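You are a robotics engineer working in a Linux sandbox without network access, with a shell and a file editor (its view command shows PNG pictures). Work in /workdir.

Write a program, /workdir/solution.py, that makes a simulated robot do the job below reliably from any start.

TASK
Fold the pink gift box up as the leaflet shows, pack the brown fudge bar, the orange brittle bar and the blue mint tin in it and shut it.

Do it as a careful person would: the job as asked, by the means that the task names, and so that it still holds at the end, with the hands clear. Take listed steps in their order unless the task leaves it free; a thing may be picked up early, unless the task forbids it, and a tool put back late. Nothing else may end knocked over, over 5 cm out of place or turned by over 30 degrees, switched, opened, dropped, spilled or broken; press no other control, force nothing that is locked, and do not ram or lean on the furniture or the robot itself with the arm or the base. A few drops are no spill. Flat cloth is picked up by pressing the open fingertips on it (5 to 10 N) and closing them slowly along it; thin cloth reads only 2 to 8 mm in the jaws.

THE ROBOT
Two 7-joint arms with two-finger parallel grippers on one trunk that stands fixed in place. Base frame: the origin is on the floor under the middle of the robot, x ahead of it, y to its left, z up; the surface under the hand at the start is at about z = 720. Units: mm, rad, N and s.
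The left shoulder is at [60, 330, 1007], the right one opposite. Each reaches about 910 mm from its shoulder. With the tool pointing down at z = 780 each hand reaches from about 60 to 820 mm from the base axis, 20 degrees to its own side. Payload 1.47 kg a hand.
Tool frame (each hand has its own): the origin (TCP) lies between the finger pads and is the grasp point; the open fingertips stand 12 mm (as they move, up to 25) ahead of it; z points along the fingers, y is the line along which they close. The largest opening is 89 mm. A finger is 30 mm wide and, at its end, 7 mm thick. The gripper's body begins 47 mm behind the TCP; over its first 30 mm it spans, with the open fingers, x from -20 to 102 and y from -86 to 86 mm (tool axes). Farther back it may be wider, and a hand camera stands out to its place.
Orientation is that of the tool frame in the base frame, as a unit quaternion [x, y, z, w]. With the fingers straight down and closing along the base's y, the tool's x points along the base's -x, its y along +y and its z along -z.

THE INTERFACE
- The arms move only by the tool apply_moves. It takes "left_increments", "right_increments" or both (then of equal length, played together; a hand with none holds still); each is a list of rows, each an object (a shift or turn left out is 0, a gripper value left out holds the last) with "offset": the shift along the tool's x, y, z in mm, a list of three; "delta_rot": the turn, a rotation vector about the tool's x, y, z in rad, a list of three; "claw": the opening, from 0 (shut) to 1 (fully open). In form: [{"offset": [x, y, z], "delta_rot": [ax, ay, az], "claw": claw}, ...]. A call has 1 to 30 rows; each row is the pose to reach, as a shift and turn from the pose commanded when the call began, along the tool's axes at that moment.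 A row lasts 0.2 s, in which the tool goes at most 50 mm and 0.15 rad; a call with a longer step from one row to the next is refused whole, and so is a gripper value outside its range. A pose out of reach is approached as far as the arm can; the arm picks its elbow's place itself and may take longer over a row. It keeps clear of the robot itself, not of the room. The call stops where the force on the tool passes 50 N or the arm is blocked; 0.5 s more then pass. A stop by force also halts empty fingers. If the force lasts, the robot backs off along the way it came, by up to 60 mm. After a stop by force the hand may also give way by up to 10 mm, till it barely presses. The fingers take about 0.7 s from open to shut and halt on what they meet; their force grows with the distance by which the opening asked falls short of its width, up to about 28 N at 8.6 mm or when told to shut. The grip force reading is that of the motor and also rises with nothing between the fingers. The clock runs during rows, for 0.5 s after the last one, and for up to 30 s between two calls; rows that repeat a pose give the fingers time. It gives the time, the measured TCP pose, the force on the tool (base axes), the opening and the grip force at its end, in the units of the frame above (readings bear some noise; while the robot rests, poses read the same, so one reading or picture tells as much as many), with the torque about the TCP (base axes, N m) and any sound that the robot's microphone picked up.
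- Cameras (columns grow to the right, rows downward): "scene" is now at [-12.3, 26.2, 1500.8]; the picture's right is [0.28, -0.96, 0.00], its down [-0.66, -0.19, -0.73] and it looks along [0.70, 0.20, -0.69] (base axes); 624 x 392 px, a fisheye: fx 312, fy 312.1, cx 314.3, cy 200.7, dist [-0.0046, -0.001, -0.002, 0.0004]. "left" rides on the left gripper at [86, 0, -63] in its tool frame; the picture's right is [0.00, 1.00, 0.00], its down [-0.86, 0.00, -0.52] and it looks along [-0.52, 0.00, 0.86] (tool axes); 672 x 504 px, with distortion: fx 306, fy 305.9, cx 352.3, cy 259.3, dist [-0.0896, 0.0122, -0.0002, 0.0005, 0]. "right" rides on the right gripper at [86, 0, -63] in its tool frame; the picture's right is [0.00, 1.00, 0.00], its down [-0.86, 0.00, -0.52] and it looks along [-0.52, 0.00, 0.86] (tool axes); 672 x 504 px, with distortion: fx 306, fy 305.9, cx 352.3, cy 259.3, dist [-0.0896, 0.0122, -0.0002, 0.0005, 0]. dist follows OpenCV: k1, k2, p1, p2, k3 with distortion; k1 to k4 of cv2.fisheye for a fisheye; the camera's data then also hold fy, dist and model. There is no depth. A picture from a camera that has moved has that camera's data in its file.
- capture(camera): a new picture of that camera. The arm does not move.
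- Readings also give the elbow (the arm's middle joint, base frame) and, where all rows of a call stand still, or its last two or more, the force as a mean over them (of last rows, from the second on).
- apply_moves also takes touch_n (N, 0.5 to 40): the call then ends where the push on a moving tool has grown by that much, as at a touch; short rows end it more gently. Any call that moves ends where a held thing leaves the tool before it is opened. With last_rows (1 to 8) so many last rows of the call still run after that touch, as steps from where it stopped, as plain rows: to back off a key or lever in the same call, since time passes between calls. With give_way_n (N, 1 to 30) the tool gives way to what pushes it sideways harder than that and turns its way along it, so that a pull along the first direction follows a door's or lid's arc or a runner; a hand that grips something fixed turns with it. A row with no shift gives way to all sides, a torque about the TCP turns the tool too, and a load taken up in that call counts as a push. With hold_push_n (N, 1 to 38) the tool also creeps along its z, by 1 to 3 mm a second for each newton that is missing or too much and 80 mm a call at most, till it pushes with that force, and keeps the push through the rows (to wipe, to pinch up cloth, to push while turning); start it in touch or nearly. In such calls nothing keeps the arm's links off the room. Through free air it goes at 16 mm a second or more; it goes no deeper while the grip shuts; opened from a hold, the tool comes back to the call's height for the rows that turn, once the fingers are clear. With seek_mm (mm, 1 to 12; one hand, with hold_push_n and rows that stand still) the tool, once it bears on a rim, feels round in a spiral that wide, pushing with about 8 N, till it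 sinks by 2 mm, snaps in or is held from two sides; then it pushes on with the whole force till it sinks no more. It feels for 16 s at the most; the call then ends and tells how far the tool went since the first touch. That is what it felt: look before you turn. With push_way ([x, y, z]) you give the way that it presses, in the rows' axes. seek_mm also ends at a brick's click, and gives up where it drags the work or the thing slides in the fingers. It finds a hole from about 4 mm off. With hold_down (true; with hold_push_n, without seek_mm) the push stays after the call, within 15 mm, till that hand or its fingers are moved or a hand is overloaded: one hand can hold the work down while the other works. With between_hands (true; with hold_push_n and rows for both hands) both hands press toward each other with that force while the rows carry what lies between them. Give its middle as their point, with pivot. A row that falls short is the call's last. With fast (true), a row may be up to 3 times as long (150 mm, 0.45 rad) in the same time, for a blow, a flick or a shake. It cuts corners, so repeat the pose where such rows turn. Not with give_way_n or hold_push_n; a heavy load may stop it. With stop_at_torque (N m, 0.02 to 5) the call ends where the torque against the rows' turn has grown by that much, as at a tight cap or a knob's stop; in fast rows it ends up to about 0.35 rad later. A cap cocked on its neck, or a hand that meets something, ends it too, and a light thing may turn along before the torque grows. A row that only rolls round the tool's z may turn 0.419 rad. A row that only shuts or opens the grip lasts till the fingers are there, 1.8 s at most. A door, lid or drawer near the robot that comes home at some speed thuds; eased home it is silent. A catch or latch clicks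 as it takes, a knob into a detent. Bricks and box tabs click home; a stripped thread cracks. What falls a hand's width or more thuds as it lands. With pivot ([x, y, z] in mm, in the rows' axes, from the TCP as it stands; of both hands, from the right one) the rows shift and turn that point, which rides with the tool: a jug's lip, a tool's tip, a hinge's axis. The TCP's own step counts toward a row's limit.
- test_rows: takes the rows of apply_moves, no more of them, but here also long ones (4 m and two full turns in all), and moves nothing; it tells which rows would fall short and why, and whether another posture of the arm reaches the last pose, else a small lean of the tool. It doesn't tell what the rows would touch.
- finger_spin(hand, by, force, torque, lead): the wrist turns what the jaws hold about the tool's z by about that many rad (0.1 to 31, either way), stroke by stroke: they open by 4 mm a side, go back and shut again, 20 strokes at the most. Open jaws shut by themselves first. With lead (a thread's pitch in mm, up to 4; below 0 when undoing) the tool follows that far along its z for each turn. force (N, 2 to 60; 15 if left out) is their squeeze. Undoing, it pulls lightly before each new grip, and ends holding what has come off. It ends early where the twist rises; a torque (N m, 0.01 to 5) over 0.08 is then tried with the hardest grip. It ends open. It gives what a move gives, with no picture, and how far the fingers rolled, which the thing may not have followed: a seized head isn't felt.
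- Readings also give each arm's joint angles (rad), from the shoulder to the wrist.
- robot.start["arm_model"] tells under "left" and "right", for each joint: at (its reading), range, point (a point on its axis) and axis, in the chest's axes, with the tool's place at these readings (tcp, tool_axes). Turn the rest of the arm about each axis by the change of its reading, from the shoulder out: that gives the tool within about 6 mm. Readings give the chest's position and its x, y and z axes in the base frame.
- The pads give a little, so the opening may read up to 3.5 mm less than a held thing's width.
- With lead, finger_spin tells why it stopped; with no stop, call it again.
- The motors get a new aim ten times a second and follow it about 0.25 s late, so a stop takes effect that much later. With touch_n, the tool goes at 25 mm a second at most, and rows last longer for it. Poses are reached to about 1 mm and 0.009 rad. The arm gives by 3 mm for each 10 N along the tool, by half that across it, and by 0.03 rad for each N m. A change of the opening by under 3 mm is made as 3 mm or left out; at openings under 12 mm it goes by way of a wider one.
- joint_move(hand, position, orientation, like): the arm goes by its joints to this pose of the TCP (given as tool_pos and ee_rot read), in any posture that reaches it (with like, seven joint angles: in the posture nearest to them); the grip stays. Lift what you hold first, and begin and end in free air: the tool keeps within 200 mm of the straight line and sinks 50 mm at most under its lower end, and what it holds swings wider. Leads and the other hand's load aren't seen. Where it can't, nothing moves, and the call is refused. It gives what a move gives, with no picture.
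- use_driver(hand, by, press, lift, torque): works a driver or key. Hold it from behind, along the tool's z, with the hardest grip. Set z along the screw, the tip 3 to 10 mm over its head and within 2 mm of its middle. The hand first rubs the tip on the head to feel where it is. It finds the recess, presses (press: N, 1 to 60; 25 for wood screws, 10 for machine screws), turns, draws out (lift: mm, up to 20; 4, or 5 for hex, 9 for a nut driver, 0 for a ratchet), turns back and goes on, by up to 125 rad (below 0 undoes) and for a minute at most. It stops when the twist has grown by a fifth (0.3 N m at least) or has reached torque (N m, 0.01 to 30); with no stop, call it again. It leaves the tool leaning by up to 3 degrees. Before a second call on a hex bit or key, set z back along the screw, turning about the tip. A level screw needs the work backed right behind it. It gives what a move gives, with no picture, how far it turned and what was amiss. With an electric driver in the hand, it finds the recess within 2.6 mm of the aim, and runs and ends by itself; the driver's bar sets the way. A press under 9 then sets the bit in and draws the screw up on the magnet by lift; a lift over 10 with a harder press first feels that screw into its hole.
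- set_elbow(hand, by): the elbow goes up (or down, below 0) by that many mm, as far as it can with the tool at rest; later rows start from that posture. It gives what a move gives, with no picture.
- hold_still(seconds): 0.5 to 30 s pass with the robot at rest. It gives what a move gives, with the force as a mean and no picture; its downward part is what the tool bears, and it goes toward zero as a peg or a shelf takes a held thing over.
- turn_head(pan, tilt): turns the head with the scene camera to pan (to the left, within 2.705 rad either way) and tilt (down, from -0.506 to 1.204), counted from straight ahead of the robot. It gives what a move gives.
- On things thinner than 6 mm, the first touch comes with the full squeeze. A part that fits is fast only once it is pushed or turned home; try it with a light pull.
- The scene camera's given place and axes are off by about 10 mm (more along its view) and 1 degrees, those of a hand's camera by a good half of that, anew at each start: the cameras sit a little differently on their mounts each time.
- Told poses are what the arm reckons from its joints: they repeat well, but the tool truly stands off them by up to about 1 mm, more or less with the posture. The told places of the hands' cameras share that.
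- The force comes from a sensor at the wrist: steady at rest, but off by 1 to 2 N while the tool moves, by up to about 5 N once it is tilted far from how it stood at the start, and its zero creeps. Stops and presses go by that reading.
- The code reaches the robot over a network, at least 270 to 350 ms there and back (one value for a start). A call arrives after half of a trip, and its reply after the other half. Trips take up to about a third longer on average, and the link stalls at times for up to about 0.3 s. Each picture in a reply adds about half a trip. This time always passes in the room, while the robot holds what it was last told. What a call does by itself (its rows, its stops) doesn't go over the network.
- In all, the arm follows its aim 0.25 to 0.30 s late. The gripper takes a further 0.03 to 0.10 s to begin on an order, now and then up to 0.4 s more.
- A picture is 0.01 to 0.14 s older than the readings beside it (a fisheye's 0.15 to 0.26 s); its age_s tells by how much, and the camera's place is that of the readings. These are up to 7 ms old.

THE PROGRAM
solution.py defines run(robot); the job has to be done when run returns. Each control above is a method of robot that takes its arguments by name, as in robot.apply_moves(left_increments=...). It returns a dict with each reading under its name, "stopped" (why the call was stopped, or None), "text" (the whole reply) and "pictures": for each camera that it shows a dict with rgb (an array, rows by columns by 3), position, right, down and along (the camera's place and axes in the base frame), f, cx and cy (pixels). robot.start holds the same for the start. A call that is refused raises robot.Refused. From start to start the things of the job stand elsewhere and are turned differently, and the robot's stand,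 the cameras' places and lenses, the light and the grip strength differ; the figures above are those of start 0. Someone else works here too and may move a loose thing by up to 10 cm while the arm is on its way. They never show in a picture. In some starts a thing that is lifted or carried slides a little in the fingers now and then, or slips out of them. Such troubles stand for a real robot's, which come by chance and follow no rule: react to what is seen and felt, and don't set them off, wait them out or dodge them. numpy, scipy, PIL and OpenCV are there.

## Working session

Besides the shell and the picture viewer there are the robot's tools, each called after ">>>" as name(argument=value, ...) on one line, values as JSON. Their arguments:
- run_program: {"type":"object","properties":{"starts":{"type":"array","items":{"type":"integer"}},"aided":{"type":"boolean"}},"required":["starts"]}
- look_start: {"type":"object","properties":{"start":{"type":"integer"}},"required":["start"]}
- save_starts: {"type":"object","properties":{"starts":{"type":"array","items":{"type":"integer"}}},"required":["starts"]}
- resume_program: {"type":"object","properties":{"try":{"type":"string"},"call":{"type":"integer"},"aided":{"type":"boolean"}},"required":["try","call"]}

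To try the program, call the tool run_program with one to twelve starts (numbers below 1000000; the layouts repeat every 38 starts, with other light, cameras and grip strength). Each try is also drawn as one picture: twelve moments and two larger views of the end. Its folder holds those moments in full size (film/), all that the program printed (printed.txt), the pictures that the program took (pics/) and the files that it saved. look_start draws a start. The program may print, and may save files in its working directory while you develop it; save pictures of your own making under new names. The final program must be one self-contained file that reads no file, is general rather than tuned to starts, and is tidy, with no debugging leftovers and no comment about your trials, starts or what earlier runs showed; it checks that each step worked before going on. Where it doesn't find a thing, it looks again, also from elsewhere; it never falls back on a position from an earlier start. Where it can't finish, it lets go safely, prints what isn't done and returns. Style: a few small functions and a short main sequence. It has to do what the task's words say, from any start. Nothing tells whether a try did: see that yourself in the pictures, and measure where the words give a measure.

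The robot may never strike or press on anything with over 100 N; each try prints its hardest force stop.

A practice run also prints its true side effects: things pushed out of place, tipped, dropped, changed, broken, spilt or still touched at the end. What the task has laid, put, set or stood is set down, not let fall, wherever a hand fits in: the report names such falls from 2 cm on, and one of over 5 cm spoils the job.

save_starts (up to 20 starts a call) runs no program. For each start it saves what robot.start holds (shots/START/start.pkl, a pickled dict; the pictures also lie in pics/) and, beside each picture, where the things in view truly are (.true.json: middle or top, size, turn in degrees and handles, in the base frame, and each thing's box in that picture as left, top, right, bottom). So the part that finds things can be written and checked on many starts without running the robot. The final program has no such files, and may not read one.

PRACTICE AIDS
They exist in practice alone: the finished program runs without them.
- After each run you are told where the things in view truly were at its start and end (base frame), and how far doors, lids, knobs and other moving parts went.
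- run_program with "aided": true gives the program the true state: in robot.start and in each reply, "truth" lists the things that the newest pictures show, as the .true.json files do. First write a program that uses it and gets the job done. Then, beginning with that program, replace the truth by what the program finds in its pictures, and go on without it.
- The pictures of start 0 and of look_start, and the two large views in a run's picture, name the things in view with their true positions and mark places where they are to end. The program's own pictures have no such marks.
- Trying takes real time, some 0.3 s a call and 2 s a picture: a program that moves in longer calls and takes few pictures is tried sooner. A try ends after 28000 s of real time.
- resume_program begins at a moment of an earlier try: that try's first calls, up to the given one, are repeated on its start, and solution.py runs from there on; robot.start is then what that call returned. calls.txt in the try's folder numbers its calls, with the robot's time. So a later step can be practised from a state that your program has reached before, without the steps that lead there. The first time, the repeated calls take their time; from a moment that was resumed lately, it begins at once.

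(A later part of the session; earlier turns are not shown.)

>>> run_program(starts=[39,41,42,43,44,45,46,47,48,57,59,73], aided=true)

```text
start 39: the program ran to its end; ended at 1043 s after 497 calls; force stops 0; side effects: none; picture: runs/051_start39/film.png
truly, at the start (base frame, mm): pink gift box middle [567.0, -147.0, 721.0], turned -163.0 degrees; brown fudge bar middle [399.0, -33.0, 728.0], turned 148.0 degrees; pink gift box inside top [568.0, -149.0, 723.0], turned -163.0 degrees; orange brittle bar middle [360.0, -276.0, 728.0], turned -175.0 degrees; blue mint tin middle [816.0, -320.0, 728.0], turned -125.0 degrees; pink gift box right lid wing middle [524.0, -317.0, 721.0], turned to 0.0 degrees (shut 90.0, open 0.0); pink gift box inner wall middle [532.0, -31.0, 721.0], turned to 0.0 degrees (shut 90.0, open 0.0); pink gift box wall top middle [538.0, -52.0, 721.0], turned to -0.0 degrees (shut 90.0, open 0.0); pink gift box right back ear middle [493.0, -249.0, 721.0], turned to 0.0 degrees (shut 90.0, open 0.0); pink gift box front wall middle [545.0, -74.0, 721.0], turned to -0.0 degrees (shut 90.0, open 0.0); pink gift box right front ear middle [448.0, -103.0, 721.0], turned to -0.0 degrees (shut 90.0, open 0.0); pink gift box left front ear middle [641.0, -44.0, 721.0], turned to -0.0 degrees (shut 90.0, open 0.0); pink gift box lid flap middle [629.0, -352.0, 721.0], turned to 0.0 degrees (shut 90.0, open 0.0); pink gift box lid middle [610.0, -288.0, 721.0], turned to 0.0 degrees (shut 90.0, open 0.0); pink gift box right side middle [470.0, -177.0, 721.0], turned to -0.0 degrees (shut 90.0, open 0.0); pink gift box back wall middle [589.0, -220.0, 721.0], turned to 0.0 degrees (shut 90.0, open 0.0)
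truly, at the end (base frame, mm): pink gift box inside top [531.0, -28.0, 723.0], turned -178.0 degrees; pink gift box back wall middle [533.0, -84.0, 741.0], turned to 86.8 degrees (shut 90.0, open 0.0); pink gift box right lid wing middle [456.0, -33.0, 746.0], turned to 95.3 degrees (shut 90.0, open 0.0); pink gift box right side middle [450.0, -28.0, 741.0], turned to 90.9 degrees (shut 90.0, open 0.0); pink gift box lid middle [532.0, -33.0, 760.0], turned to 93.4 degrees (shut 90.0, open 0.0); pink gift box wall top middle [530.0, 28.0, 761.0], turned to 80.8 degrees (shut 90.0, open 0.0); pink gift box front wall middle [530.0, 31.0, 741.0], turned to 89.3 degrees (shut 90.0, open 0.0); pink gift box inner wall middle [530.0, 24.0, 742.0], turned to 98.0 degrees (shut 90.0, open 0.0); pink gift box lid flap middle [530.0, 19.0, 745.0], turned to 85.8 degrees (shut 90.0, open 0.0)
truly, parts that move: pink gift box right lid wing turns from 90 (shut) to 0 (open) degrees: 0 at the start, 0 to 160.6 on the way, 95.3 at the end; pink gift box inner wall turns from 90 (shut) to 0 (open) degrees: 0 at the start, 0 to 108.4 on the way, 98 at the end; pink gift box wall top turns from 90 (shut) to 0 (open) degrees: -0 at the start, -0 to 98.6 on the way, 80.8 at the end; pink gift box right back ear turns from 90 (shut) to 0 (open) degrees: 0 at the start, -73.1 to 154.4 on the way, 89.3 at the end; pink gift box front wall turns from 90 (shut) to 0 (open) degrees: -0 at the start, -0 to 90.8 on the way, 89.3 at the end; pink gift box right front ear turns from 90 (shut) to 0 (open) degrees: -0 at the start, -73.2 to 153 on the way, 89.5 at the end; pink gift box left front ear turns from 90 (shut) to 0 (open) degrees: -0 at the start, -76.9 to 154.7 on the way, 89.5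 at the end; pink gift box lid flap turns from 90 (shut) to 0 (open) degrees: 0 at the start, 0 to 114 on the way, 85.8 at the end
The box is folded, packed and shut.
1042 END front=89 top=81 inner=98 back=87 lid=93 flap=86 ns=91 nw=95 nfe=90 nbe=89 fs=91 fw=101 ffe=90 fbe=89 [-50   3   3]0 [48  5  3]1 [-1  4  3]88

start 41: the program ran to its end; ended at 1120 s after 543 calls; force stops 0; side effects: none; picture: runs/051_start41/film.png
truly, at the start (base frame, mm): pink gift box middle [604.0, -110.0, 721.0], turned 132.0 degrees; brown fudge bar middle [419.0, 67.0, 728.0], turned -34.0 degrees; pink gift box inside top [603.0, -111.0, 723.0], turned 132.0 degrees; orange brittle bar middle [328.0, -175.0, 728.0], turned 127.0 degrees; blue mint tin middle [739.0, -332.0, 728.0], turned -68.0 degrees; pink gift box left lid wing middle [553.0, -277.0, 721.0], turned to 0.0 degrees (shut 90.0, open 0.0); pink gift box lid flap middle [445.0, -252.0, 721.0], turned to 0.0 degrees (shut 90.0, open 0.0); pink gift box lid middle [494.0, -208.0, 721.0], turned to 0.0 degrees (shut 90.0, open 0.0); pink gift box left back ear middle [615.0, -235.0, 721.0], turned to 0.0 degrees (shut 90.0, open 0.0); pink gift box right side middle [537.0, -34.0, 721.0], turned to -0.0 degrees (shut 90.0, open 0.0); pink gift box right front ear middle [595.0, 17.0, 721.0], turned to -0.0 degrees (shut 90.0, open 0.0); pink gift box back wall middle [547.0, -160.0, 721.0], turned to 0.0 degrees (shut 90.0, open 0.0); pink gift box right back ear middle [481.0, -85.0, 721.0], turned to 0.0 degrees (shut 90.0, open 0.0); pink gift box right lid wing middle [432.0, -141.0, 721.0], turned to 0.0 degrees (shut 90.0, open 0.0); pink gift box left side middle [672.0, -185.0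, 721.0], turned to -0.0 degrees (shut 90.0, open 0.0); pink gift box front wall middle [661.0, -59.0, 721.0], turned to -0.0 degrees (shut 90.0, open 0.0)
truly, at the end (base frame, mm): pink gift box inside top [532.0, -29.0, 723.0], turned 180.0 degrees; pink gift box back wall middle [532.0, -85.0, 741.0], turned to 86.8 degrees (shut 90.0, open 0.0); pink gift box right lid wing middle [456.0, -32.0, 746.0], turned to 95.4 degrees (shut 90.0, open 0.0); pink gift box lid middle [532.0, -34.0, 760.0], turned to 93.5 degrees (shut 90.0, open 0.0); pink gift box right side middle [451.0, -27.0, 741.0], turned to 90.8 degrees (shut 90.0, open 0.0); pink gift box wall top middle [532.0, 26.0, 761.0], turned to 80.8 degrees (shut 90.0, open 0.0); pink gift box front wall middle [532.0, 30.0, 741.0], turned to 89.3 degrees (shut 90.0, open 0.0); pink gift box inner wall middle [532.0, 22.0, 742.0], turned to 98.0 degrees (shut 90.0, open 0.0); pink gift box lid flap middle [532.0, 18.0, 745.0], turned to 85.8 degrees (shut 90.0, open 0.0)
truly, parts that move: pink gift box left lid wing turns from 90 (shut) to 0 (open) degrees: 0 at the start, 0 to 166.7 on the way, 98.5 at the end; pink gift box lid flap turns from 90 (shut) to 0 (open) degrees: 0 at the start, 0 to 116.1 on the way, 85.8 at the end; pink gift box lid turns from 90 (shut) to 0 (open) degrees: 0 at the start, 0 to 93.5 on the way, 93.5 at the end; pink gift box left back ear turns from 90 (shut) to 0 (open) degrees: 0 at the start, -77.2 to 152.2 on the way, 89.3 at the end; pink gift box right side turns from 90 (shut) to 0 (open) degrees: -0 at the start, -0 to 158.2 on the way, 90.8 at the end; pink gift box right front ear turns from 90 (shut) to 0 (open) degrees: -0 at the start, -71.4 to 152.7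 on the way, 89.5 at the end; pink gift box back wall turns from 90 (shut) to 0 (open) degrees: 0 at the start, -0.3 to 91 on the way, 86.8 at the end; pink gift box right back ear turns from 90 (shut) to 0 (open) degrees: 0 at the start, -71.4 to 155.8 on the way, 89.3 at the end
The box is folded, packed and shut.
1118 END front=89 top=81 inner=98 back=87 lid=94 flap=86 ns=91 nw=95 nfe=90 nbe=89 fs=91 fw=98 ffe=90 fbe=89 [-50   6   3]-1 [48  4  3]0 [-1  4  3]-90

start 42: the program ran to its end; ended at 1306 s after 641 calls; force stops 0; side effects: none; picture: runs/051_start42/film.png
truly, at the start (base frame, mm): pink gift box middle [653.0, -289.0, 721.0], turned 169.0 degrees; brown fudge bar middle [417.0, 113.0, 728.0], turned 117.0 degrees; pink gift box inside top [652.0, -291.0, 723.0], turned 169.0 degrees; orange brittle bar middle [396.0, -107.0, 728.0], turned 90.0 degrees; blue mint tin middle [820.0, -249.0, 728.0], turned 99.0 degrees; pink gift box right back ear middle [539.0, -343.0, 721.0], turned to 0.0 degrees (shut 90.0, open 0.0); pink gift box right side middle [553.0, -269.0, 721.0], turned to -0.0 degrees (shut 90.0, open 0.0); pink gift box right lid wing middle [534.0, -418.0, 721.0], turned to 0.0 degrees (shut 90.0, open 0.0); pink gift box right front ear middle [569.0, -193.0, 721.0], turned to -0.0 degrees (shut 90.0, open 0.0); pink gift box back wall middle [638.0, -364.0, 721.0], turned to 0.0 degrees (shut 90.0, open 0.0); pink gift box lid middle [624.0, -433.0, 721.0], turned to 0.0 degrees (shut 90.0, open 0.0); pink gift box lid flap middle [611.0, -499.0, 721.0], turned to 0.0 degrees (shut 90.0, open 0.0); pink gift box front wall middle [668.0, -214.0, 721.0], turned to -0.0 degrees (shut 90.0, open 0.0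); pink gift box wall top middle [672.0, -192.0, 721.0], turned to -0.0 degrees (shut 90.0, open 0.0); pink gift box inner wall middle [676.0, -170.0, 721.0], turned to 0.0 degrees (shut 90.0, open 0.0); pink gift box left lid wing middle [712.0, -453.0, 721.0], turned to 0.0 degrees (shut 90.0, open 0.0)
truly, at the end (base frame, mm): pink gift box inside top [535.0, -21.0, 723.0], turned 179.0 degrees; pink gift box back wall middle [534.0, -77.0, 741.0], turned to 86.8 degrees (shut 90.0, open 0.0); pink gift box right lid wing middle [460.0, -23.0, 746.0], turned to 95.5 degrees (shut 90.0, open 0.0); pink gift box wall top middle [536.0, 34.0, 761.0], turned to 80.8 degrees (shut 90.0, open 0.0); pink gift box lid middle [535.0, -26.0, 760.0], turned to 93.7 degrees (shut 90.0, open 0.0); pink gift box right side middle [454.0, -18.0, 741.0], turned to 90.9 degrees (shut 90.0, open 0.0); pink gift box front wall middle [536.0, 38.0, 741.0], turned to 89.3 degrees (shut 90.0, open 0.0); pink gift box inner wall middle [536.0, 30.0, 742.0], turned to 98.0 degrees (shut 90.0, open 0.0); pink gift box lid flap middle [536.0, 26.0, 744.0], turned to 85.6 degrees (shut 90.0, open 0.0)
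truly, parts that move: pink gift box right back ear turns from 90 (shut) to 0 (open) degrees: 0 at the start, -73.4 to 155 on the way, 89.3 at the end; pink gift box right side turns from 90 (shut) to 0 (open) degrees: -0 at the start, -0 to 158.9 on the way, 90.9 at the end; pink gift box right lid wing turns from 90 (shut) to 0 (open) degrees: 0 at the start, 0 to 161.3 on the way, 95.5 at the end; pink gift box right front ear turns from 90 (shut) to 0 (open) degrees: -0 at the start, -73.5 to 155.4 on the way, 89.5 at the end; pink gift box back wall turns from 90 (shut) to 0 (open) degrees: 0 at the start, -0.3 to 91 on the way, 86.8 at the end; pink gift box lid turns from 90 (shut) to 0 (open) degrees: 0 at the start, 0 to 93.7 on the way, 93.7 at the end; pink gift box lid flap turns from 90 (shut) to 0 (open) degrees: 0 at the start, 0 to 114.9 on the way, 85.6 at the end; pink gift box front wall turns from 90 (shut) to 0 (open) degrees: -0 at the start, -0 to 90.8 on the way, 89.3 at the end
Trying again to pack the mint tin: the mint tin slipped out
The box is folded, packed and shut.
1304 END front=89 top=81 inner=98 back=87 lid=94 flap=86 ns=91 nw=96 nfe=90 nbe=89 fs=91 fw=100 ffe=90 fbe=89 [-49   4   3]1 [49  6  3]-1 [0 3 3]-89

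start 43: the program ran to its end; ended at 605 s after 285 calls; force stops 0; side effects: none; picture: runs/051_start43/film.png
truly, at the start (base frame, mm): pink gift box middle [646.0, -85.0, 721.0], turned 131.0 degrees; brown fudge bar middle [362.0, 25.0, 728.0], turned 74.0 degrees; pink gift box inside top [644.0, -86.0, 723.0], turned 131.0 degrees; orange brittle bar middle [355.0, -175.0, 728.0], turned 106.0 degrees; blue mint tin middle [734.0, -267.0, 728.0], turned -145.0 degrees; pink gift box lid flap middle [485.0, -226.0, 721.0], turned to 0.0 degrees (shut 90.0, open 0.0); pink gift box lid middle [535.0, -182.0, 721.0], turned to 0.0 degrees (shut 90.0, open 0.0); pink gift box right lid wing middle [473.0, -116.0, 721.0], turned to 0.0 degrees (shut 90.0, open 0.0); pink gift box left lid wing middle [594.0, -252.0, 721.0], turned to 0.0 degrees (shut 90.0, open 0.0); pink gift box right side middle [579.0, -9.0, 721.0], turned to -0.0 degrees (shut 90.0, open 0.0); pink gift box right back ear middle [522.0, -59.0, 721.0], turned to 0.0 degrees (shut 90.0, open 0.0); pink gift box right front ear middle [637.0, 42.0, 721.0], turned to -0.0 degrees (shut 90.0, open 0.0); pink gift box back wall middle [588.0, -135.0, 721.0], turned to 0.0 degrees (shut 90.0, open 0.0); pink gift box left back ear middle [656.0, -210.0, 721.0], turned to 0.0 degrees (shut 90.0, open 0.0); pink gift box front wall middle [703.0, -34.0, 721.0], turned to -0.0 degrees (shut 90.0, open 0.0); pink gift box wall top middle [720.0, -19.0, 721.0], turned to -0.0 degrees (shut 90.0, open 0.0)
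truly, at the end (base frame, mm): pink gift box middle [711.0, -131.0, 722.0], turned 170.0 degrees; brown fudge bar middle [362.0, 25.0, 728.0], turned 74.0 degrees; pink gift box inside top [710.0, -133.0, 723.0], turned 170.0 degrees; orange brittle bar middle [313.0, -169.0, 728.0], turned 30.0 degrees; blue mint tin middle [419.0, -310.0, 728.0], turned -144.0 degrees; pink gift box right lid wing middle [596.0, -263.0, 721.0], turned to -0.0 degrees (shut 90.0, open 0.0); pink gift box right back ear middle [598.0, -188.0, 722.0], turned to 0.0 degrees (shut 90.0, open 0.0); pink gift box right side middle [611.0, -114.0, 722.0], turned to 0.0 degrees (shut 90.0, open 0.0); pink gift box lid flap middle [675.0, -342.0, 721.0], turned to 0.0 degrees (shut 90.0, open 0.0); pink gift box lid middle [686.0, -276.0, 722.0], turned to 0.0 degrees (shut 90.0, open 0.0)
truly, parts that move: pink gift box lid flap turns from 90 (shut) to 0 (open) degrees: 0 at the start, 0 to 0 on the way, 0 at the end; pink gift box lid turns from 90 (shut) to 0 (open) degrees: 0 at the start, 0 to 0 on the way, 0 at the end; pink gift box right lid wing turns from 90 (shut) to 0 (open) degrees: 0 at the start, 0 to 0 on the way, -0 at the end; pink gift box left lid wing turns from 90 (shut) to 0 (open) degrees: 0 at the start, 0 to 0 on the way, 0 at the end; pink gift box right side turns from 90 (shut) to 0 (open) degrees: -0 at the start, -0 to -0 on the way, 0 at the end; pink gift box right back ear turns from 90 (shut) to 0 (open) degrees: 0 at the start, 0 to 0 on the way, 0 at the end; pink gift box right front ear turns from 90 (shut) to 0 (open) degrees: -0 at the start, -0 to -0 on the way, 0 at the end; pink gift box back wall turns from 90 (shut) to 0 (open) degrees: 0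 at the start, 0 to 0 on the way, -0 at the end
Trying again to lay the blank ready: the fudge bar has moved
Trying again to lay the blank ready: the fudge bar has moved
Trying again to lay the blank ready: the fudge bar has moved
Trying again to lay the blank ready: the fudge bar has moved
Trying again to lay the blank ready: the fudge bar has moved
Trying again to lay the blank ready: the fudge bar has moved
Trying again to lay the blank ready: the fudge bar has moved
Trying again to lay the blank ready: the fudge bar has moved
Trying again to lay the blank ready: the fudge bar has moved
Trying again to lay the blank ready: the fudge bar has moved
Trying again to lay the blank ready: the fudge bar has moved
Trying again to lay the blank ready: the fudge bar has moved
Trying again to lay the blank ready: the fudge bar has moved
Trying again to lay the blank ready: the fudge bar has moved
Trying again to lay the blank ready: the fudge bar has moved
Trying again to lay the blank ready: the fudge bar has moved
Trying again to lay the blank ready: the fudge bar has moved
Stopped: could not lay the blank ready. Not done: lay the blank ready; fold the sides up; fold the ears in; lock the front wall; fold the wings and the flap in; raise the back wall and the lid; pack the sweets; shut the box.
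 603 END  [371 -93   0]-6 [385 107   0]-50 [256 227   0]-80

start 44: the program ran to its end; ended at 1037 s after 475 calls; force stops 0; side effects: none; picture: runs/051_start44/film.png
truly, at the start (base frame, mm): pink gift box middle [534.0, -152.0, 721.0], turned -158.0 degrees; brown fudge bar middle [309.0, -142.0, 728.0], turned 179.0 degrees; pink gift box inside top [535.0, -154.0, 723.0], turned -158.0 degrees; orange brittle bar middle [354.0, 132.0, 728.0], turned -30.0 degrees; blue mint tin middle [736.0, -186.0, 728.0], turned 14.0 degrees; pink gift box inner wall middle [489.0, -39.0, 721.0], turned to 0.0 degrees (shut 90.0, open 0.0); pink gift box wall top middle [498.0, -60.0, 721.0], turned to -0.0 degrees (shut 90.0, open 0.0); pink gift box front wall middle [506.0, -81.0, 721.0], turned to -0.0 degrees (shut 90.0, open 0.0); pink gift box right back ear middle [469.0, -260.0, 721.0], turned to 0.0 degrees (shut 90.0, open 0.0); pink gift box right lid wing middle [505.0, -325.0, 721.0], turned to 0.0 degrees (shut 90.0, open 0.0); pink gift box left front ear middle [599.0, -43.0, 722.0], turned to -0.0 degrees (shut 90.0, open 0.0); pink gift box right front ear middle [412.0, -118.0, 722.0], turned to -0.0 degrees (shut 90.0, open 0.0); pink gift box right side middle [440.0, -190.0, 721.0], turned to -0.0 degrees (shut 90.0, open 0.0); pink gift box back wall middle [563.0, -223.0, 721.0], turned to 0.0 degrees (shut 90.0, open 0.0); pink gift box lid middle [589.0, -289.0, 721.0], turned to 0.0 degrees (shut 90.0, open 0.0); pink gift box lid flap middle [614.0, -351.0, 721.0], turned to 0.0 degrees (shut 90.0, open 0.0)
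truly, at the end (base frame, mm): pink gift box inside top [540.0, -40.0, 723.0], turned -178.0 degrees; pink gift box back wall middle [542.0, -96.0, 741.0], turned to 86.8 degrees (shut 90.0, open 0.0); pink gift box right lid wing middle [464.0, -46.0, 746.0], turned to 93.2 degrees (shut 90.0, open 0.0); pink gift box right side middle [459.0, -42.0, 741.0], turned to 90.9 degrees (shut 90.0, open 0.0); pink gift box lid middle [540.0, -45.0, 760.0], turned to 93.7 degrees (shut 90.0, open 0.0); pink gift box wall top middle [537.0, 15.0, 761.0], turned to 80.8 degrees (shut 90.0, open 0.0); pink gift box front wall middle [537.0, 19.0, 741.0], turned to 89.3 degrees (shut 90.0, open 0.0); pink gift box inner wall middle [538.0, 12.0, 742.0], turned to 98.0 degrees (shut 90.0, open 0.0); pink gift box lid flap middle [538.0, 7.0, 744.0], turned to 85.7 degrees (shut 90.0, open 0.0)
truly, parts that move: pink gift box inner wall turns from 90 (shut) to 0 (open) degrees: 0 at the start, 0 to 108.6 on the way, 98 at the end; pink gift box wall top turns from 90 (shut) to 0 (open) degrees: -0 at the start, -0 to 98.6 on the way, 80.8 at the end; pink gift box front wall turns from 90 (shut) to 0 (open) degrees: -0 at the start, -0 to 90.8 on the way, 89.3 at the end; pink gift box right back ear turns from 90 (shut) to 0 (open) degrees: 0 at the start, -73.6 to 154.5 on the way, 89.3 at the end; pink gift box right lid wing turns from 90 (shut) to 0 (open) degrees: 0 at the start, 0 to 157.6 on the way, 93.2 at the end; pink gift box left front ear turns from 90 (shut) to 0 (open) degrees: -0 at the start, -76.5 to 150.2 on the way, 89.5 at the end; pink gift box right front ear turns from 90 (shut) to 0 (open) degrees: -0 at the start, -73.6 to 156.5 on the way, 89.5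 at the end; pink gift box right side turns from 90 (shut) to 0 (open) degrees: -0 at the start, -0 to 158.9 on the way, 90.9 at the end
The box is folded, packed and shut.
1035 END front=89 top=81 inner=98 back=87 lid=94 flap=86 ns=91 nw=93 nfe=90 nbe=89 fs=91 fw=102 ffe=90 fbe=89 [-50   5   3]1 [48  5  3]0 [-2  5  3]88

start 45: the program ran to its end; ended at 1062 s after 515 calls; force stops 0; side effects: none; picture: runs/051_start45/film.png
truly, at the start (base frame, mm): pink gift box middle [588.0, -176.0, 721.0], turned -20.0 degrees; brown fudge bar middle [539.0, 102.0, 728.0], turned -35.0 degrees; pink gift box inside top [588.0, -175.0, 723.0], turned -20.0 degrees; orange brittle bar middle [429.0, -113.0, 728.0], turned -99.0 degrees; blue mint tin middle [828.0, -301.0, 728.0], turned 103.0 degrees; pink gift box left lid wing middle [553.0, -5.0, 721.0], turned to 0.0 degrees (shut 90.0, open 0.0); pink gift box left back ear middle [519.0, -71.0, 721.0], turned to 0.0 degrees (shut 90.0, open 0.0); pink gift box left side middle [493.0, -142.0, 721.0], turned to -0.0 degrees (shut 90.0, open 0.0); pink gift box left front ear middle [467.0, -215.0, 721.0], turned to -0.0 degrees (shut 90.0, open 0.0); pink gift box lid middle [638.0, -38.0, 721.0], turned to 0.0 degrees (shut 90.0, open 0.0); pink gift box inner wall middle [547.0, -291.0, 721.0], turned to 0.0 degrees (shut 90.0, open 0.0); pink gift box lid flap middle [660.0, 25.0, 721.0], turned to 0.0 degrees (shut 90.0, open 0.0); pink gift box wall top middle [554.0, -270.0, 721.0], turned to -0.0 degrees (shut 90.0, open 0.0); pink gift box back wall middle [614.0, -105.0, 721.0], turned to 0.0 degrees (shut 90.0, open 0.0); pink gift box front wall middle [562.0, -248.0, 721.0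], turned to -0.0 degrees (shut 90.0, open 0.0); pink gift box right lid wing middle [724.0, -66.0, 721.0], turned to 0.0 degrees (shut 90.0, open 0.0)
truly, at the end (base frame, mm): pink gift box inside top [538.0, 19.0, 723.0], turned 3.0 degrees; pink gift box back wall middle [534.0, 75.0, 741.0], turned to 86.8 degrees (shut 90.0, open 0.0); pink gift box wall top middle [541.0, -36.0, 761.0], turned to 80.8 degrees (shut 90.0, open 0.0); pink gift box left lid wing middle [461.0, 18.0, 746.0], turned to 92.5 degrees (shut 90.0, open 0.0); pink gift box lid middle [537.0, 24.0, 760.0], turned to 93.7 degrees (shut 90.0, open 0.0); pink gift box left side middle [457.0, 13.0, 741.0], turned to 90.8 degrees (shut 90.0, open 0.0); pink gift box front wall middle [541.0, -39.0, 741.0], turned to 89.3 degrees (shut 90.0, open 0.0); pink gift box inner wall middle [540.0, -32.0, 742.0], turned to 98.0 degrees (shut 90.0, open 0.0); pink gift box lid flap middle [540.0, -28.0, 744.0], turned to 85.6 degrees (shut 90.0, open 0.0)
truly, parts that move: pink gift box left lid wing turns from 90 (shut) to 0 (open) degrees: 0 at the start, 0 to 156.8 on the way, 92.5 at the end; pink gift box left back ear turns from 90 (shut) to 0 (open) degrees: 0 at the start, -73.1 to 157.9 on the way, 89.3 at the end; pink gift box left side turns from 90 (shut) to 0 (open) degrees: -0 at the start, -0 to 158.7 on the way, 90.8 at the end; pink gift box left front ear turns from 90 (shut) to 0 (open) degrees: -0 at the start, -73.1 to 154 on the way, 89.5 at the end; pink gift box lid turns from 90 (shut) to 0 (open) degrees: 0 at the start, 0 to 93.7 on the way, 93.7 at the end; pink gift box inner wall turns from 90 (shut) to 0 (open) degrees: 0 at the start, 0 to 108.1 on the way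, 98 at the end; pink gift box lid flap turns from 90 (shut) to 0 (open) degrees: 0 at the start, 0 to 114.8 on the way, 85.6 at the end; pink gift box wall top turns from 90 (shut) to 0 (open) degrees: -0 at the start, -0 to 98.6 on the way, 80.8 at the end
Trying again to lay the blank ready: stopped (left hand): the held thing left the tool; the commanded pose is now the measured one
The box is folded, packed and shut.
1061 END front=89 top=81 inner=98 back=87 lid=94 flap=86 ns=91 nw=92 nfe=90 nbe=89 fs=90 fw=98 ffe=90 fbe=89 [-49   2   3]-2 [49  4  3]1 [0 5 3]87

start 46: the program ran to its end; ended at 1215 s after 633 calls; force stops 0; side effects: none; picture: runs/051_start46/film.png
truly, at the start (base frame, mm): pink gift box middle [586.0, -113.0, 721.0], turned 176.0 degrees; brown fudge bar middle [752.0, -69.0, 728.0], turned -85.0 degrees; pink gift box inside top [586.0, -114.0, 723.0], turned 176.0 degrees; orange brittle bar middle [379.0, -127.0, 728.0], turned -49.0 degrees; blue mint tin middle [739.0, -198.0, 728.0], turned 13.0 degrees; pink gift box right front ear middle [490.0, -29.0, 721.0], turned to -0.0 degrees (shut 90.0, open 0.0); pink gift box inner wall middle [593.0, 9.0, 721.0], turned to 0.0 degrees (shut 90.0, open 0.0); pink gift box wall top middle [592.0, -14.0, 721.0], turned to -0.0 degrees (shut 90.0, open 0.0); pink gift box front wall middle [590.0, -37.0, 721.0], turned to -0.0 degrees (shut 90.0, open 0.0); pink gift box right side middle [485.0, -107.0, 721.0], turned to -0.0 degrees (shut 90.0, open 0.0); pink gift box right back ear middle [480.0, -182.0, 721.0], turned to 0.0 degrees (shut 90.0, open 0.0); pink gift box right lid wing middle [486.0, -257.0, 721.0], turned to 0.0 degrees (shut 90.0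, open 0.0); pink gift box left front ear middle [691.0, -42.0, 721.0], turned to -0.0 degrees (shut 90.0, open 0.0); pink gift box back wall middle [581.0, -189.0, 721.0], turned to 0.0 degrees (shut 90.0, open 0.0); pink gift box left side middle [687.0, -119.0, 721.0], turned to -0.0 degrees (shut 90.0, open 0.0); pink gift box lid middle [577.0, -260.0, 721.0], turned to 0.0 degrees (shut 90.0, open 0.0)
truly, at the end (base frame, mm): pink gift box middle [543.0, -26.0, 721.0], turned 176.0 degrees; brown fudge bar middle [752.0, -69.0, 728.0], turned -85.0 degrees; pink gift box inside top [543.0, -27.0, 723.0], turned 176.0 degrees; orange brittle bar middle [421.0, -340.0, 728.0], turned 0.0 degrees; blue mint tin middle [739.0, -198.0, 728.0], turned 13.0 degrees; pink gift box lid flap middle [534.0, -167.0, 841.0], turned to 55.4 degrees (shut 90.0, open 0.0); pink gift box right lid wing middle [460.0, -129.0, 794.0], turned to 94.7 degrees (shut 90.0, open 0.0); pink gift box lid middle [536.0, -144.0, 784.0], turned to 26.4 degrees (shut 90.0, open 0.0); pink gift box left lid wing middle [611.0, -139.0, 794.0], turned to 98.3 degrees (shut 90.0, open 0.0); pink gift box right back ear middle [481.0, -76.0, 740.0], turned to 86.9 degrees (shut 90.0, open 0.0); pink gift box back wall middle [538.0, -99.0, 731.0], turned to 30.2 degrees (shut 90.0, open 0.0); pink gift box right side middle [462.0, -20.0, 741.0], turned to 90.9 degrees (shut 90.0, open 0.0); pink gift box wall top middle [547.0, 28.0, 761.0], turned to 80.7 degrees (shut 90.0, open 0.0); pink gift box left back ear middle [599.0, -85.0, 741.0], turned to 84.5 degrees (shut 90.0, open 0.0); pink gift box front wall middle [547.0, 31.0, 741.0], turned to 89.3 degrees (shut 90.0, open 0.0);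 pink gift box inner wall middle [547.0, 24.0, 742.0], turned to 98.1 degrees (shut 90.0, open 0.0)
truly, parts that move: pink gift box right front ear turns from 90 (shut) to 0 (open) degrees: -0 at the start, -74.9 to 153.1 on the way, 89.5 at the end; pink gift box inner wall turns from 90 (shut) to 0 (open) degrees: 0 at the start, 0 to 108.5 on the way, 98.1 at the end; pink gift box wall top turns from 90 (shut) to 0 (open) degrees: -0 at the start, -0 to 98.6 on the way, 80.7 at the end; pink gift box front wall turns from 90 (shut) to 0 (open) degrees: -0 at the start, -0 to 90.8 on the way, 89.3 at the end; pink gift box right side turns from 90 (shut) to 0 (open) degrees: -0 at the start, -0 to 159.3 on the way, 90.9 at the end; pink gift box right back ear turns from 90 (shut) to 0 (open) degrees: 0 at the start, -74.9 to 155.9 on the way, 86.9 at the end; pink gift box right lid wing turns from 90 (shut) to 0 (open) degrees: 0 at the start, 0 to 159.9 on the way, 94.7 at the end; pink gift box left front ear turns from 90 (shut) to 0 (open) degrees: -0 at the start, -77.3 to 153.5 on the way, 89.5 at the end
Trying again to pack the fudge bar: out of reach
Trying again to pack the fudge bar: out of reach
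Trying again to pack the fudge bar: out of reach
Trying again to pack the fudge bar: out of reach
Trying again to pack the fudge bar: out of reach
Trying again to pack the fudge bar: out of reach
Trying again to pack the fudge bar: out of reach
Trying again to pack the fudge bar: out of reach
Trying again to pack the fudge bar: out of reach
Trying again to pack the fudge bar: out of reach
Trying again to pack the fudge bar: out of reach
Trying again to pack the fudge bar: out of reach
Trying again to pack the fudge bar: out of reach
Trying again to pack the fudge bar: out of reach
Stopped: could not pack the fudge bar. Not done: pack the sweets; shut the box.
1214 END front=89 top=81 inner=98 back=30 lid=26 flap=55 ns=91 nw=95 nfe=90 nbe=87 fs=90 fw=98 ffe=90 fbe=84 [-211   28    0]9 [100 322   0]-86 [-208  158    0]-86

start 47: the program ran to its end; ended at 990 s after 469 calls; force stops 0; side effects: none; picture: runs/051_start47/film.png
truly, at the start (base frame, mm): pink gift box middle [500.0, 13.0, 721.0], turned -45.0 degrees; brown fudge bar middle [540.0, -174.0, 728.0], turned 5.0 degrees; pink gift box inside top [501.0, 15.0, 723.0], turned -45.0 degrees; orange brittle bar middle [380.0, -190.0, 728.0], turned -156.0 degrees; blue mint tin middle [710.0, -198.0, 728.0], turned 148.0 degrees; pink gift box left back ear middle [483.0, 138.0, 721.0], turned to 0.0 degrees (shut 90.0, open 0.0); pink gift box left side middle [429.0, 86.0, 721.0], turned to -0.0 degrees (shut 90.0, open 0.0); pink gift box left lid wing middle [543.0, 183.0, 721.0], turned to 0.0 degrees (shut 90.0, open 0.0); pink gift box left front ear middle [374.0, 31.0, 721.0], turned to -0.0 degrees (shut 90.0, open 0.0); pink gift box back wall middle [555.0, 67.0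, 721.0], turned to 0.0 degrees (shut 90.0, open 0.0); pink gift box lid middle [605.0, 117.0, 721.0], turned to 0.0 degrees (shut 90.0, open 0.0); pink gift box front wall middle [446.0, -40.0, 721.0], turned to -0.0 degrees (shut 90.0, open 0.0); pink gift box wall top middle [430.0, -56.0, 721.0], turned to -0.0 degrees (shut 90.0, open 0.0); pink gift box inner wall middle [414.0, -72.0, 721.0], turned to 0.0 degrees (shut 90.0, open 0.0); pink gift box lid flap middle [653.0, 164.0, 721.0], turned to 0.0 degrees (shut 90.0, open 0.0); pink gift box right back ear middle [625.0, -5.0, 721.0], turned to 0.0 degrees (shut 90.0, open 0.0)
truly, at the end (base frame, mm): pink gift box inside top [544.0, 18.0, 723.0], turned -1.0 degrees; pink gift box back wall middle [545.0, 74.0, 741.0], turned to 86.8 degrees (shut 90.0, open 0.0); pink gift box wall top middle [543.0, -37.0, 761.0], turned to 80.7 degrees (shut 90.0, open 0.0); pink gift box left lid wing middle [468.0, 22.0, 745.0], turned to 93.0 degrees (shut 90.0, open 0.0); pink gift box left side middle [463.0, 17.0, 741.0], turned to 90.7 degrees (shut 90.0, open 0.0); pink gift box lid middle [544.0, 23.0, 760.0], turned to 94.2 degrees (shut 90.0, open 0.0); pink gift box front wall middle [543.0, -41.0, 741.0], turned to 89.3 degrees (shut 90.0, open 0.0); pink gift box inner wall middle [543.0, -33.0, 742.0], turned to 98.1 degrees (shut 90.0, open 0.0); pink gift box lid flap middle [543.0, -29.0, 743.0], turned to 85.2 degrees (shut 90.0, open 0.0)
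truly, parts that move: pink gift box left back ear turns from 90 (shut) to 0 (open) degrees: 0 at the start, -73.9 to 151.9 on the way, 89.3 at the end; pink gift box left side turns from 90 (shut) to 0 (open) degrees: -0 at the start, -0 to 159 on the way, 90.7 at the end; pink gift box left lid wing turns from 90 (shut) to 0 (open) degrees: 0 at the start, 0 to 157.8 on the way, 93 at the end; pink gift box left front ear turns from 90 (shut) to 0 (open) degrees: -0 at the start, -73.9 to 153 on the way, 89.5 at the end; pink gift box back wall turns from 90 (shut) to 0 (open) degrees: 0 at the start, -0.4 to 91.1 on the way, 86.8 at the end; pink gift box lid turns from 90 (shut) to 0 (open) degrees: 0 at the start, 0 to 94.2 on the way, 94.2 at the end; pink gift box front wall turns from 90 (shut) to 0 (open) degrees: -0 at the start, -0 to 90.8 on the way, 89.3 at the end; pink gift box wall top turns from 90 (shut) to 0 (open) degrees: -0 at the start, -0 to 98.6 on the way, 80.7 at the end
The box is folded, packed and shut.
 988 END front=89 top=81 inner=98 back=87 lid=94 flap=85 ns=91 nw=93 nfe=90 nbe=89 fs=91 fw=100 ffe=90 fbe=89 [-50   4   3]0 [49  3  3]4 [0 3 3]-89

start 48: the program ran to its end; ended at 1156 s after 562 calls; force stops 0; side effects: none; picture: runs/051_start48/film.png
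truly, at the start (base frame, mm): pink gift box middle [486.0, -234.0, 721.0], turned 120.0 degrees; brown fudge bar middle [619.0, -64.0, 728.0], turned 44.0 degrees; pink gift box inside top [485.0, -235.0, 723.0], turned 120.0 degrees; orange brittle bar middle [370.0, 9.0, 728.0], turned 119.0 degrees; blue mint tin middle [732.0, -433.0, 728.0], turned 131.0 degrees; pink gift box back wall middle [420.0, -272.0, 721.0], turned to 0.0 degrees (shut 90.0, open 0.0); pink gift box left back ear middle [471.0, -359.0, 721.0], turned to 0.0 degrees (shut 90.0, open 0.0); pink gift box left lid wing middle [402.0, -387.0, 721.0], turned to 0.0 degrees (shut 90.0, open 0.0); pink gift box lid middle [358.0, -307.0, 721.0], turned to 0.0 degrees (shut 90.0, open 0.0); pink gift box left side middle [536.0, -322.0, 721.0], turned to -0.0 degrees (shut 90.0, open 0.0); pink gift box right front ear middle [503.0, -108.0, 721.0], turned to -0.0 degrees (shut 90.0, open 0.0); pink gift box lid flap middle [301.0, -340.0, 721.0], turned to 0.0 degrees (shut 90.0, open 0.0); pink gift box right lid wing middle [311.0, -229.0, 721.0], turned to 0.0 degrees (shut 90.0, open 0.0); pink gift box right back ear middle [370.0, -184.0, 721.0], turned to 0.0 degrees (shut 90.0, open 0.0); pink gift box right side middle [436.0, -146.0, 721.0], turned to -0.0 degrees (shut 90.0, open 0.0); pink gift box front wall middle [552.0, -196.0, 721.0], turned to -0.0 degrees (shut 90.0, open 0.0)
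truly, at the end (base frame, mm): pink gift box inside top [525.0, -34.0, 723.0], turned 179.0 degrees; pink gift box back wall middle [524.0, -90.0, 741.0], turned to 86.9 degrees (shut 90.0, open 0.0); pink gift box right lid wing middle [448.0, -36.0, 745.0], turned to 93.2 degrees (shut 90.0, open 0.0); pink gift box lid middle [525.0, -40.0, 759.0], turned to 94.3 degrees (shut 90.0, open 0.0); pink gift box right side middle [444.0, -31.0, 741.0], turned to 91.0 degrees (shut 90.0, open 0.0); pink gift box wall top middle [525.0, 21.0, 761.0], turned to 80.8 degrees (shut 90.0, open 0.0); pink gift box front wall middle [526.0, 24.0, 741.0], turned to 89.3 degrees (shut 90.0, open 0.0); pink gift box inner wall middle [525.0, 17.0, 742.0], turned to 98.0 degrees (shut 90.0, open 0.0); pink gift box lid flap middle [525.0, 13.0, 743.0], turned to 85.1 degrees (shut 90.0, open 0.0); pink gift box left side middle [606.0, -34.0, 741.0], turned to 90.9 degrees (shut 90.0, open 0.0)
truly, parts that move: pink gift box back wall turns from 90 (shut) to 0 (open) degrees: 0 at the start, -0.3 to 91 on the way, 86.9 at the end; pink gift box left back ear turns from 90 (shut) to 0 (open) degrees: 0 at the start, -76.7 to 152.9 on the way, 89.3 at the end; pink gift box left lid wing turns from 90 (shut) to 0 (open) degrees: 0 at the start, 0 to 170 on the way, 100.4 at the end; pink gift box lid turns from 90 (shut) to 0 (open) degrees: 0 at the start, 0 to 94.3 on the way, 94.3 at the end; pink gift box left side turns from 90 (shut) to 0 (open) degrees: -0 at the start, -0 to 159.9 on the way, 90.9 at the end; pink gift box right front ear turns from 90 (shut) to 0 (open) degrees: -0 at the start, -75.7 to 154.2 on the way, 89.5 at the end; pink gift box lid flap turns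 from 90 (shut) to 0 (open) degrees: 0 at the start, 0 to 115.3 on the way, 85.1 at the end; pink gift box right lid wing turns from 90 (shut) to 0 (open) degrees: 0 at the start, 0 to 157.7 on the way, 93.2 at the end
The box is folded, packed and shut.
1155 END front=89 top=81 inner=98 back=87 lid=94 flap=85 ns=91 nw=93 nfe=90 nbe=89 fs=91 fw=100 ffe=90 fbe=89 [-50   4   3]0 [49  6  3]1 [-1  4  3]-89

start 57: the program ran to its end; ended at 1294 s after 623 calls; force stops 0; side effects: none; picture: runs/051_start57/film.png
truly, at the start (base frame, mm): pink gift box middle [536.0, -222.0, 721.0], turned 102.0 degrees; brown fudge bar middle [444.0, -30.0, 728.0], turned 102.0 degrees; pink gift box inside top [534.0, -222.0, 723.0], turned 102.0 degrees; orange brittle bar middle [338.0, -106.0, 728.0], turned -96.0 degrees; blue mint tin middle [850.0, -127.0, 728.0], turned -87.0 degrees; pink gift box lid flap middle [327.0, -268.0, 721.0], turned to 0.0 degrees (shut 90.0, open 0.0); pink gift box lid middle [392.0, -254.0, 721.0], turned to 0.0 degrees (shut 90.0, open 0.0); pink gift box right lid wing middle [370.0, -165.0, 721.0], turned to 0.0 degrees (shut 90.0, open 0.0); pink gift box left lid wing middle [409.0, -343.0, 721.0], turned to 0.0 degrees (shut 90.0, open 0.0); pink gift box back wall middle [461.0, -238.0, 721.0], turned to 0.0 degrees (shut 90.0, open 0.0); pink gift box right back ear middle [440.0, -140.0, 721.0], turned to 0.0 degrees (shut 90.0, open 0.0); pink gift box left back ear middle [484.0, -337.0, 721.0], turned to 0.0 degrees (shut 90.0, open 0.0); pink gift box right side middle [514.0, -123.0, 721.0], turned to -0.0 degrees (shut 90.0, open 0.0); pink gift box left side middle [557.0, -321.0, 721.0], turned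 to -0.0 degrees (shut 90.0, open 0.0); pink gift box right front ear middle [590.0, -107.0, 721.0], turned to -0.0 degrees (shut 90.0, open 0.0); pink gift box front wall middle [610.0, -206.0, 721.0], turned to -0.0 degrees (shut 90.0, open 0.0)
truly, at the end (base frame, mm): pink gift box inside top [534.0, -23.0, 723.0], turned 180.0 degrees; pink gift box back wall middle [534.0, -79.0, 741.0], turned to 86.8 degrees (shut 90.0, open 0.0); pink gift box right lid wing middle [458.0, -26.0, 746.0], turned to 93.2 degrees (shut 90.0, open 0.0); pink gift box wall top middle [535.0, 32.0, 761.0], turned to 80.8 degrees (shut 90.0, open 0.0); pink gift box right side middle [453.0, -21.0, 741.0], turned to 90.9 degrees (shut 90.0, open 0.0); pink gift box lid middle [534.0, -29.0, 760.0], turned to 94.0 degrees (shut 90.0, open 0.0); pink gift box front wall middle [535.0, 35.0, 741.0], turned to 89.3 degrees (shut 90.0, open 0.0); pink gift box inner wall middle [535.0, 28.0, 742.0], turned to 98.0 degrees (shut 90.0, open 0.0); pink gift box lid flap middle [535.0, 24.0, 744.0], turned to 85.3 degrees (shut 90.0, open 0.0)
truly, parts that move: pink gift box lid flap turns from 90 (shut) to 0 (open) degrees: 0 at the start, 0 to 115.4 on the way, 85.3 at the end; pink gift box lid turns from 90 (shut) to 0 (open) degrees: 0 at the start, 0 to 94 on the way, 94 at the end; pink gift box right lid wing turns from 90 (shut) to 0 (open) degrees: 0 at the start, 0 to 158 on the way, 93.2 at the end; pink gift box left lid wing turns from 90 (shut) to 0 (open) degrees: 0 at the start, 0 to 169.5 on the way, 100 at the end; pink gift box back wall turns from 90 (shut) to 0 (open) degrees: 0 at the start, -0.3 to 91.1 on the way, 86.8 at the end; pink gift box right back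 ear turns from 90 (shut) to 0 (open) degrees: 0 at the start, -74.5 to 154.9 on the way, 89.3 at the end; pink gift box left back ear turns from 90 (shut) to 0 (open) degrees: 0 at the start, -77.2 to 153.3 on the way, 89.3 at the end; pink gift box right side turns from 90 (shut) to 0 (open) degrees: -0 at the start, -0 to 159.2 on the way, 90.9 at the end
Trying again to lay the blank ready: the blank moved
The box is folded, packed and shut.
1292 END front=89 top=81 inner=98 back=87 lid=94 flap=85 ns=91 nw=93 nfe=90 nbe=89 fs=91 fw=100 ffe=90 fbe=89 [-49   4   3]0 [49  4  3]0 [1 3 3]-90

start 59: the program ran to its end; ended at 1189 s after 571 calls; force stops 0; side effects: none; picture: runs/051_start59/film.png
truly, at the start (base frame, mm): pink gift box middle [594.0, -158.0, 722.0], turned -115.0 degrees; brown fudge bar middle [262.0, 70.0, 728.0], turned 83.0 degrees; pink gift box inside top [596.0, -159.0, 724.0], turned -115.0 degrees; orange brittle bar middle [290.0, -163.0, 728.0], turned 80.0 degrees; blue mint tin middle [630.0, -381.0, 728.0], turned 168.0 degrees; pink gift box right front ear middle [481.0, -217.0, 722.0], turned to 0.1 degrees (shut 90.0, open 0.0); pink gift box left front ear middle [567.0, -34.0, 722.0], turned to -0.0 degrees (shut 90.0, open 0.0); pink gift box right side middle [551.0, -250.0, 722.0], turned to 0.0 degrees (shut 90.0, open 0.0); pink gift box left side middle [637.0, -67.0, 723.0], turned to -0.0 degrees (shut 90.0, open 0.0); pink gift box inner wall middle [484.0, -106.0, 722.0], turned to 0.0 degrees (shut 90.0, open 0.0); pink gift box right back ear middle [619.0, -282.0, 722.0], turned to -0.0 degrees (shut 90.0, open 0.0); pink gift box wall top middle [504.0, -116.0, 722.0], turned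 to 0.0 degrees (shut 90.0, open 0.0); pink gift box front wall middle [525.0, -126.0, 722.0], turned to -0.0 degrees (shut 90.0, open 0.0); pink gift box left back ear middle [705.0, -100.0, 723.0], turned to -0.0 degrees (shut 90.0, open 0.0); pink gift box right lid wing middle [690.0, -305.0, 722.0], turned to -0.0 degrees (shut 90.0, open 0.0); pink gift box back wall middle [663.0, -191.0, 722.0], turned to 0.1 degrees (shut 90.0, open 0.0)
truly, at the end (base frame, mm): pink gift box middle [548.0, -23.0, 721.0], turned 177.0 degrees; brown fudge bar middle [262.0, 70.0, 728.0], turned 83.0 degrees; pink gift box inside top [548.0, -25.0, 723.0], turned 177.0 degrees; orange brittle bar middle [290.0, -163.0, 728.0], turned 80.0 degrees; blue mint tin middle [630.0, -381.0, 728.0], turned 168.0 degrees; pink gift box lid flap middle [541.0, -165.0, 841.0], turned to 55.9 degrees (shut 90.0, open 0.0); pink gift box right lid wing middle [467.0, -128.0, 794.0], turned to 94.2 degrees (shut 90.0, open 0.0); pink gift box lid middle [542.0, -142.0, 784.0], turned to 25.3 degrees (shut 90.0, open 0.0); pink gift box left lid wing middle [617.0, -136.0, 794.0], turned to 99.7 degrees (shut 90.0, open 0.0); pink gift box right back ear middle [487.0, -75.0, 740.0], turned to 85.5 degrees (shut 90.0, open 0.0); pink gift box back wall middle [544.0, -97.0, 732.0], turned to 30.8 degrees (shut 90.0, open 0.0); pink gift box right side middle [467.0, -19.0, 741.0], turned to 90.9 degrees (shut 90.0, open 0.0); pink gift box wall top middle [551.0, 30.0, 761.0], turned to 80.7 degrees (shut 90.0, open 0.0); pink gift box left back ear middle [604.0, -81.0, 740.0], turned to 85.7 degrees (shut 90.0, open 0.0); pink gift box front wall middle [551.0, 33.0, 741.0], turned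 to 89.3 degrees (shut 90.0, open 0.0); pink gift box inner wall middle [551.0, 26.0, 742.0], turned to 98.1 degrees (shut 90.0, open 0.0)
truly, parts that move: pink gift box right front ear turns from 90 (shut) to 0 (open) degrees: 0.1 at the start, -72.3 to 156 on the way, 89.5 at the end; pink gift box left front ear turns from 90 (shut) to 0 (open) degrees: -0 at the start, -76.8 to 154.1 on the way, 89.5 at the end; pink gift box right side turns from 90 (shut) to 0 (open) degrees: 0 at the start, 0 to 158.5 on the way, 90.9 at the end; pink gift box left side turns from 90 (shut) to 0 (open) degrees: -0 at the start, -0 to 159.9 on the way, 91 at the end; pink gift box inner wall turns from 90 (shut) to 0 (open) degrees: 0 at the start, 0 to 108.5 on the way, 98.1 at the end; pink gift box right back ear turns from 90 (shut) to 0 (open) degrees: -0 at the start, -72.3 to 152.9 on the way, 85.5 at the end; pink gift box wall top turns from 90 (shut) to 0 (open) degrees: 0 at the start, 0 to 98.6 on the way, 80.7 at the end; pink gift box front wall turns from 90 (shut) to 0 (open) degrees: -0 at the start, -0 to 90.8 on the way, 89.3 at the end
Trying again to pack the fudge bar: the fudge bar has moved
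Trying again to pack the fudge bar: the fudge bar has moved
Trying again to pack the fudge bar: the fudge bar has moved
Trying again to pack the fudge bar: the fudge bar has moved
Trying again to pack the fudge bar: the fudge bar has moved
Trying again to pack the fudge bar: the fudge bar has moved
Trying again to pack the fudge bar: the fudge bar has moved
Trying again to pack the fudge bar: the fudge bar has moved
Trying again to pack the fudge bar: the fudge bar has moved
Trying again to pack the fudge bar: the fudge bar has moved
Trying again to pack the fudge bar: the fudge bar has moved
Trying again to pack the fudge bar: the fudge bar has moved
Trying again to pack the fudge bar: the fudge bar has moved
Trying again to pack the fudge bar: the fudge bar has moved
Stopped: could not pack the fudge bar. Not done: pack the sweets; shut the box.
1187 END front=89 top=81 inner=98 back=31 lid=25 flap=56 ns=91 nw=94 nfe=90 nbe=86 fs=91 fw=100 ffe=90 fbe=86 [290 -78   0]-4 [250 153   0]-7 [-101  353    0]-87

start 73: the program ran to its end; ended at 1291 s after 620 calls; force stops 0; side effects: none; picture: runs/051_start73/film.png
truly, at the start (base frame, mm): pink gift box middle [562.0, -52.0, 721.0], turned 108.0 degrees; brown fudge bar middle [335.0, -3.0, 728.0], turned 72.0 degrees; pink gift box inside top [560.0, -52.0, 723.0], turned 108.0 degrees; orange brittle bar middle [291.0, -133.0, 728.0], turned -175.0 degrees; blue mint tin middle [754.0, -129.0, 728.0], turned 100.0 degrees; pink gift box left lid wing middle [446.0, -184.0, 721.0], turned to 0.0 degrees (shut 90.0, open 0.0); pink gift box left back ear middle [520.0, -171.0, 721.0], turned to 0.0 degrees (shut 90.0, open 0.0); pink gift box right back ear middle [459.0, 21.0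, 721.0], turned to 0.0 degrees (shut 90.0, open 0.0); pink gift box right side middle [531.0, 45.0, 721.0], turned to 0.0 degrees (shut 90.0, open 0.0); pink gift box right lid wing middle [391.0, -10.0, 721.0], turned to 0.0 degrees (shut 90.0, open 0.0); pink gift box left side middle [592.0, -148.0, 721.0], turned to -0.0 degrees (shut 90.0, open 0.0); pink gift box right front ear middle [605.0, 68.0, 721.0], turned to -0.0 degrees (shut 90.0, open 0.0); pink gift box lid middle [421.0, -96.0, 721.0], turned to 0.0 degrees (shut 90.0, open 0.0); pink gift box lid flap middle [358.0, -116.0, 721.0], turned to 0.0 degrees (shut 90.0, open 0.0); pink gift box back wall middle [489.0, -75.0, 721.0], turned to 0.0 degrees (shut 90.0, open 0.0); pink gift box left front ear middle [666.0, -125.0, 721.0], turned to -0.0 degrees (shut 90.0, open 0.0)
truly, at the end (base frame, mm): pink gift box inside top [541.0, -21.0, 723.0], turned 178.0 degrees; pink gift box back wall middle [540.0, -77.0, 741.0], turned to 86.8 degrees (shut 90.0, open 0.0); pink gift box right lid wing middle [465.0, -22.0, 746.0], turned to 92.4 degrees (shut 90.0, open 0.0); pink gift box wall top middle [543.0, 34.0, 761.0], turned to 80.8 degrees (shut 90.0, open 0.0); pink gift box right side middle [460.0, -17.0, 741.0], turned to 90.8 degrees (shut 90.0, open 0.0); pink gift box lid middle [541.0, -27.0, 760.0], turned to 94.0 degrees (shut 90.0, open 0.0); pink gift box front wall middle [543.0, 37.0, 741.0], turned to 89.3 degrees (shut 90.0, open 0.0); pink gift box inner wall middle [543.0, 30.0, 742.0], turned to 98.0 degrees (shut 90.0, open 0.0); pink gift box lid flap middle [543.0, 26.0, 744.0], turned to 85.3 degrees (shut 90.0, open 0.0)
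truly, parts that move: pink gift box left lid wing turns from 90 (shut) to 0 (open) degrees: 0 at the start, 0 to 168.3 on the way, 99.4 at the end; pink gift box left back ear turns from 90 (shut) to 0 (open) degrees: 0 at the start, -76.6 to 151.9 on the way, 89.3 at the end; pink gift box right back ear turns from 90 (shut) to 0 (open) degrees: 0 at the start, -73.1 to 153.8 on the way, 89.3 at the end; pink gift box right side turns from 90 (shut) to 0 (open) degrees: 0 at the start, 0 to 158.7 on the way, 90.8 at the end; pink gift box right lid wing turns from 90 (shut) to 0 (open) degrees: 0 at the start, 0 to 156.2 on the way, 92.4 at the end; pink gift box left side turns from 90 (shut) to 0 (open) degrees: -0 at the start, -0 to 159.9 on the way, 90.8 at the end; pink gift box right front ear turns from 90 (shut) to 0 (open) degrees: -0 at the start, -73.1 to 155.1 on the way, 89.5 at the end; pink gift box lid turns from 90 (shut) to 0 (open) degrees: 0 at the start, 0 to 94 on the way, 94 at the end
Trying again to lay the blank ready: the fudge bar has moved
Trying again to pack the brittle bar: the fingers have no room beside the brittle bar
The box is folded, packed and shut.
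1289 END front=89 top=81 inner=98 back=87 lid=94 flap=85 ns=91 nw=92 nfe=90 nbe=89 fs=91 fw=99 ffe=90 fbe=89 [-50   2   3]2 [49  4  3]-2 [-3  3  3]-88
```

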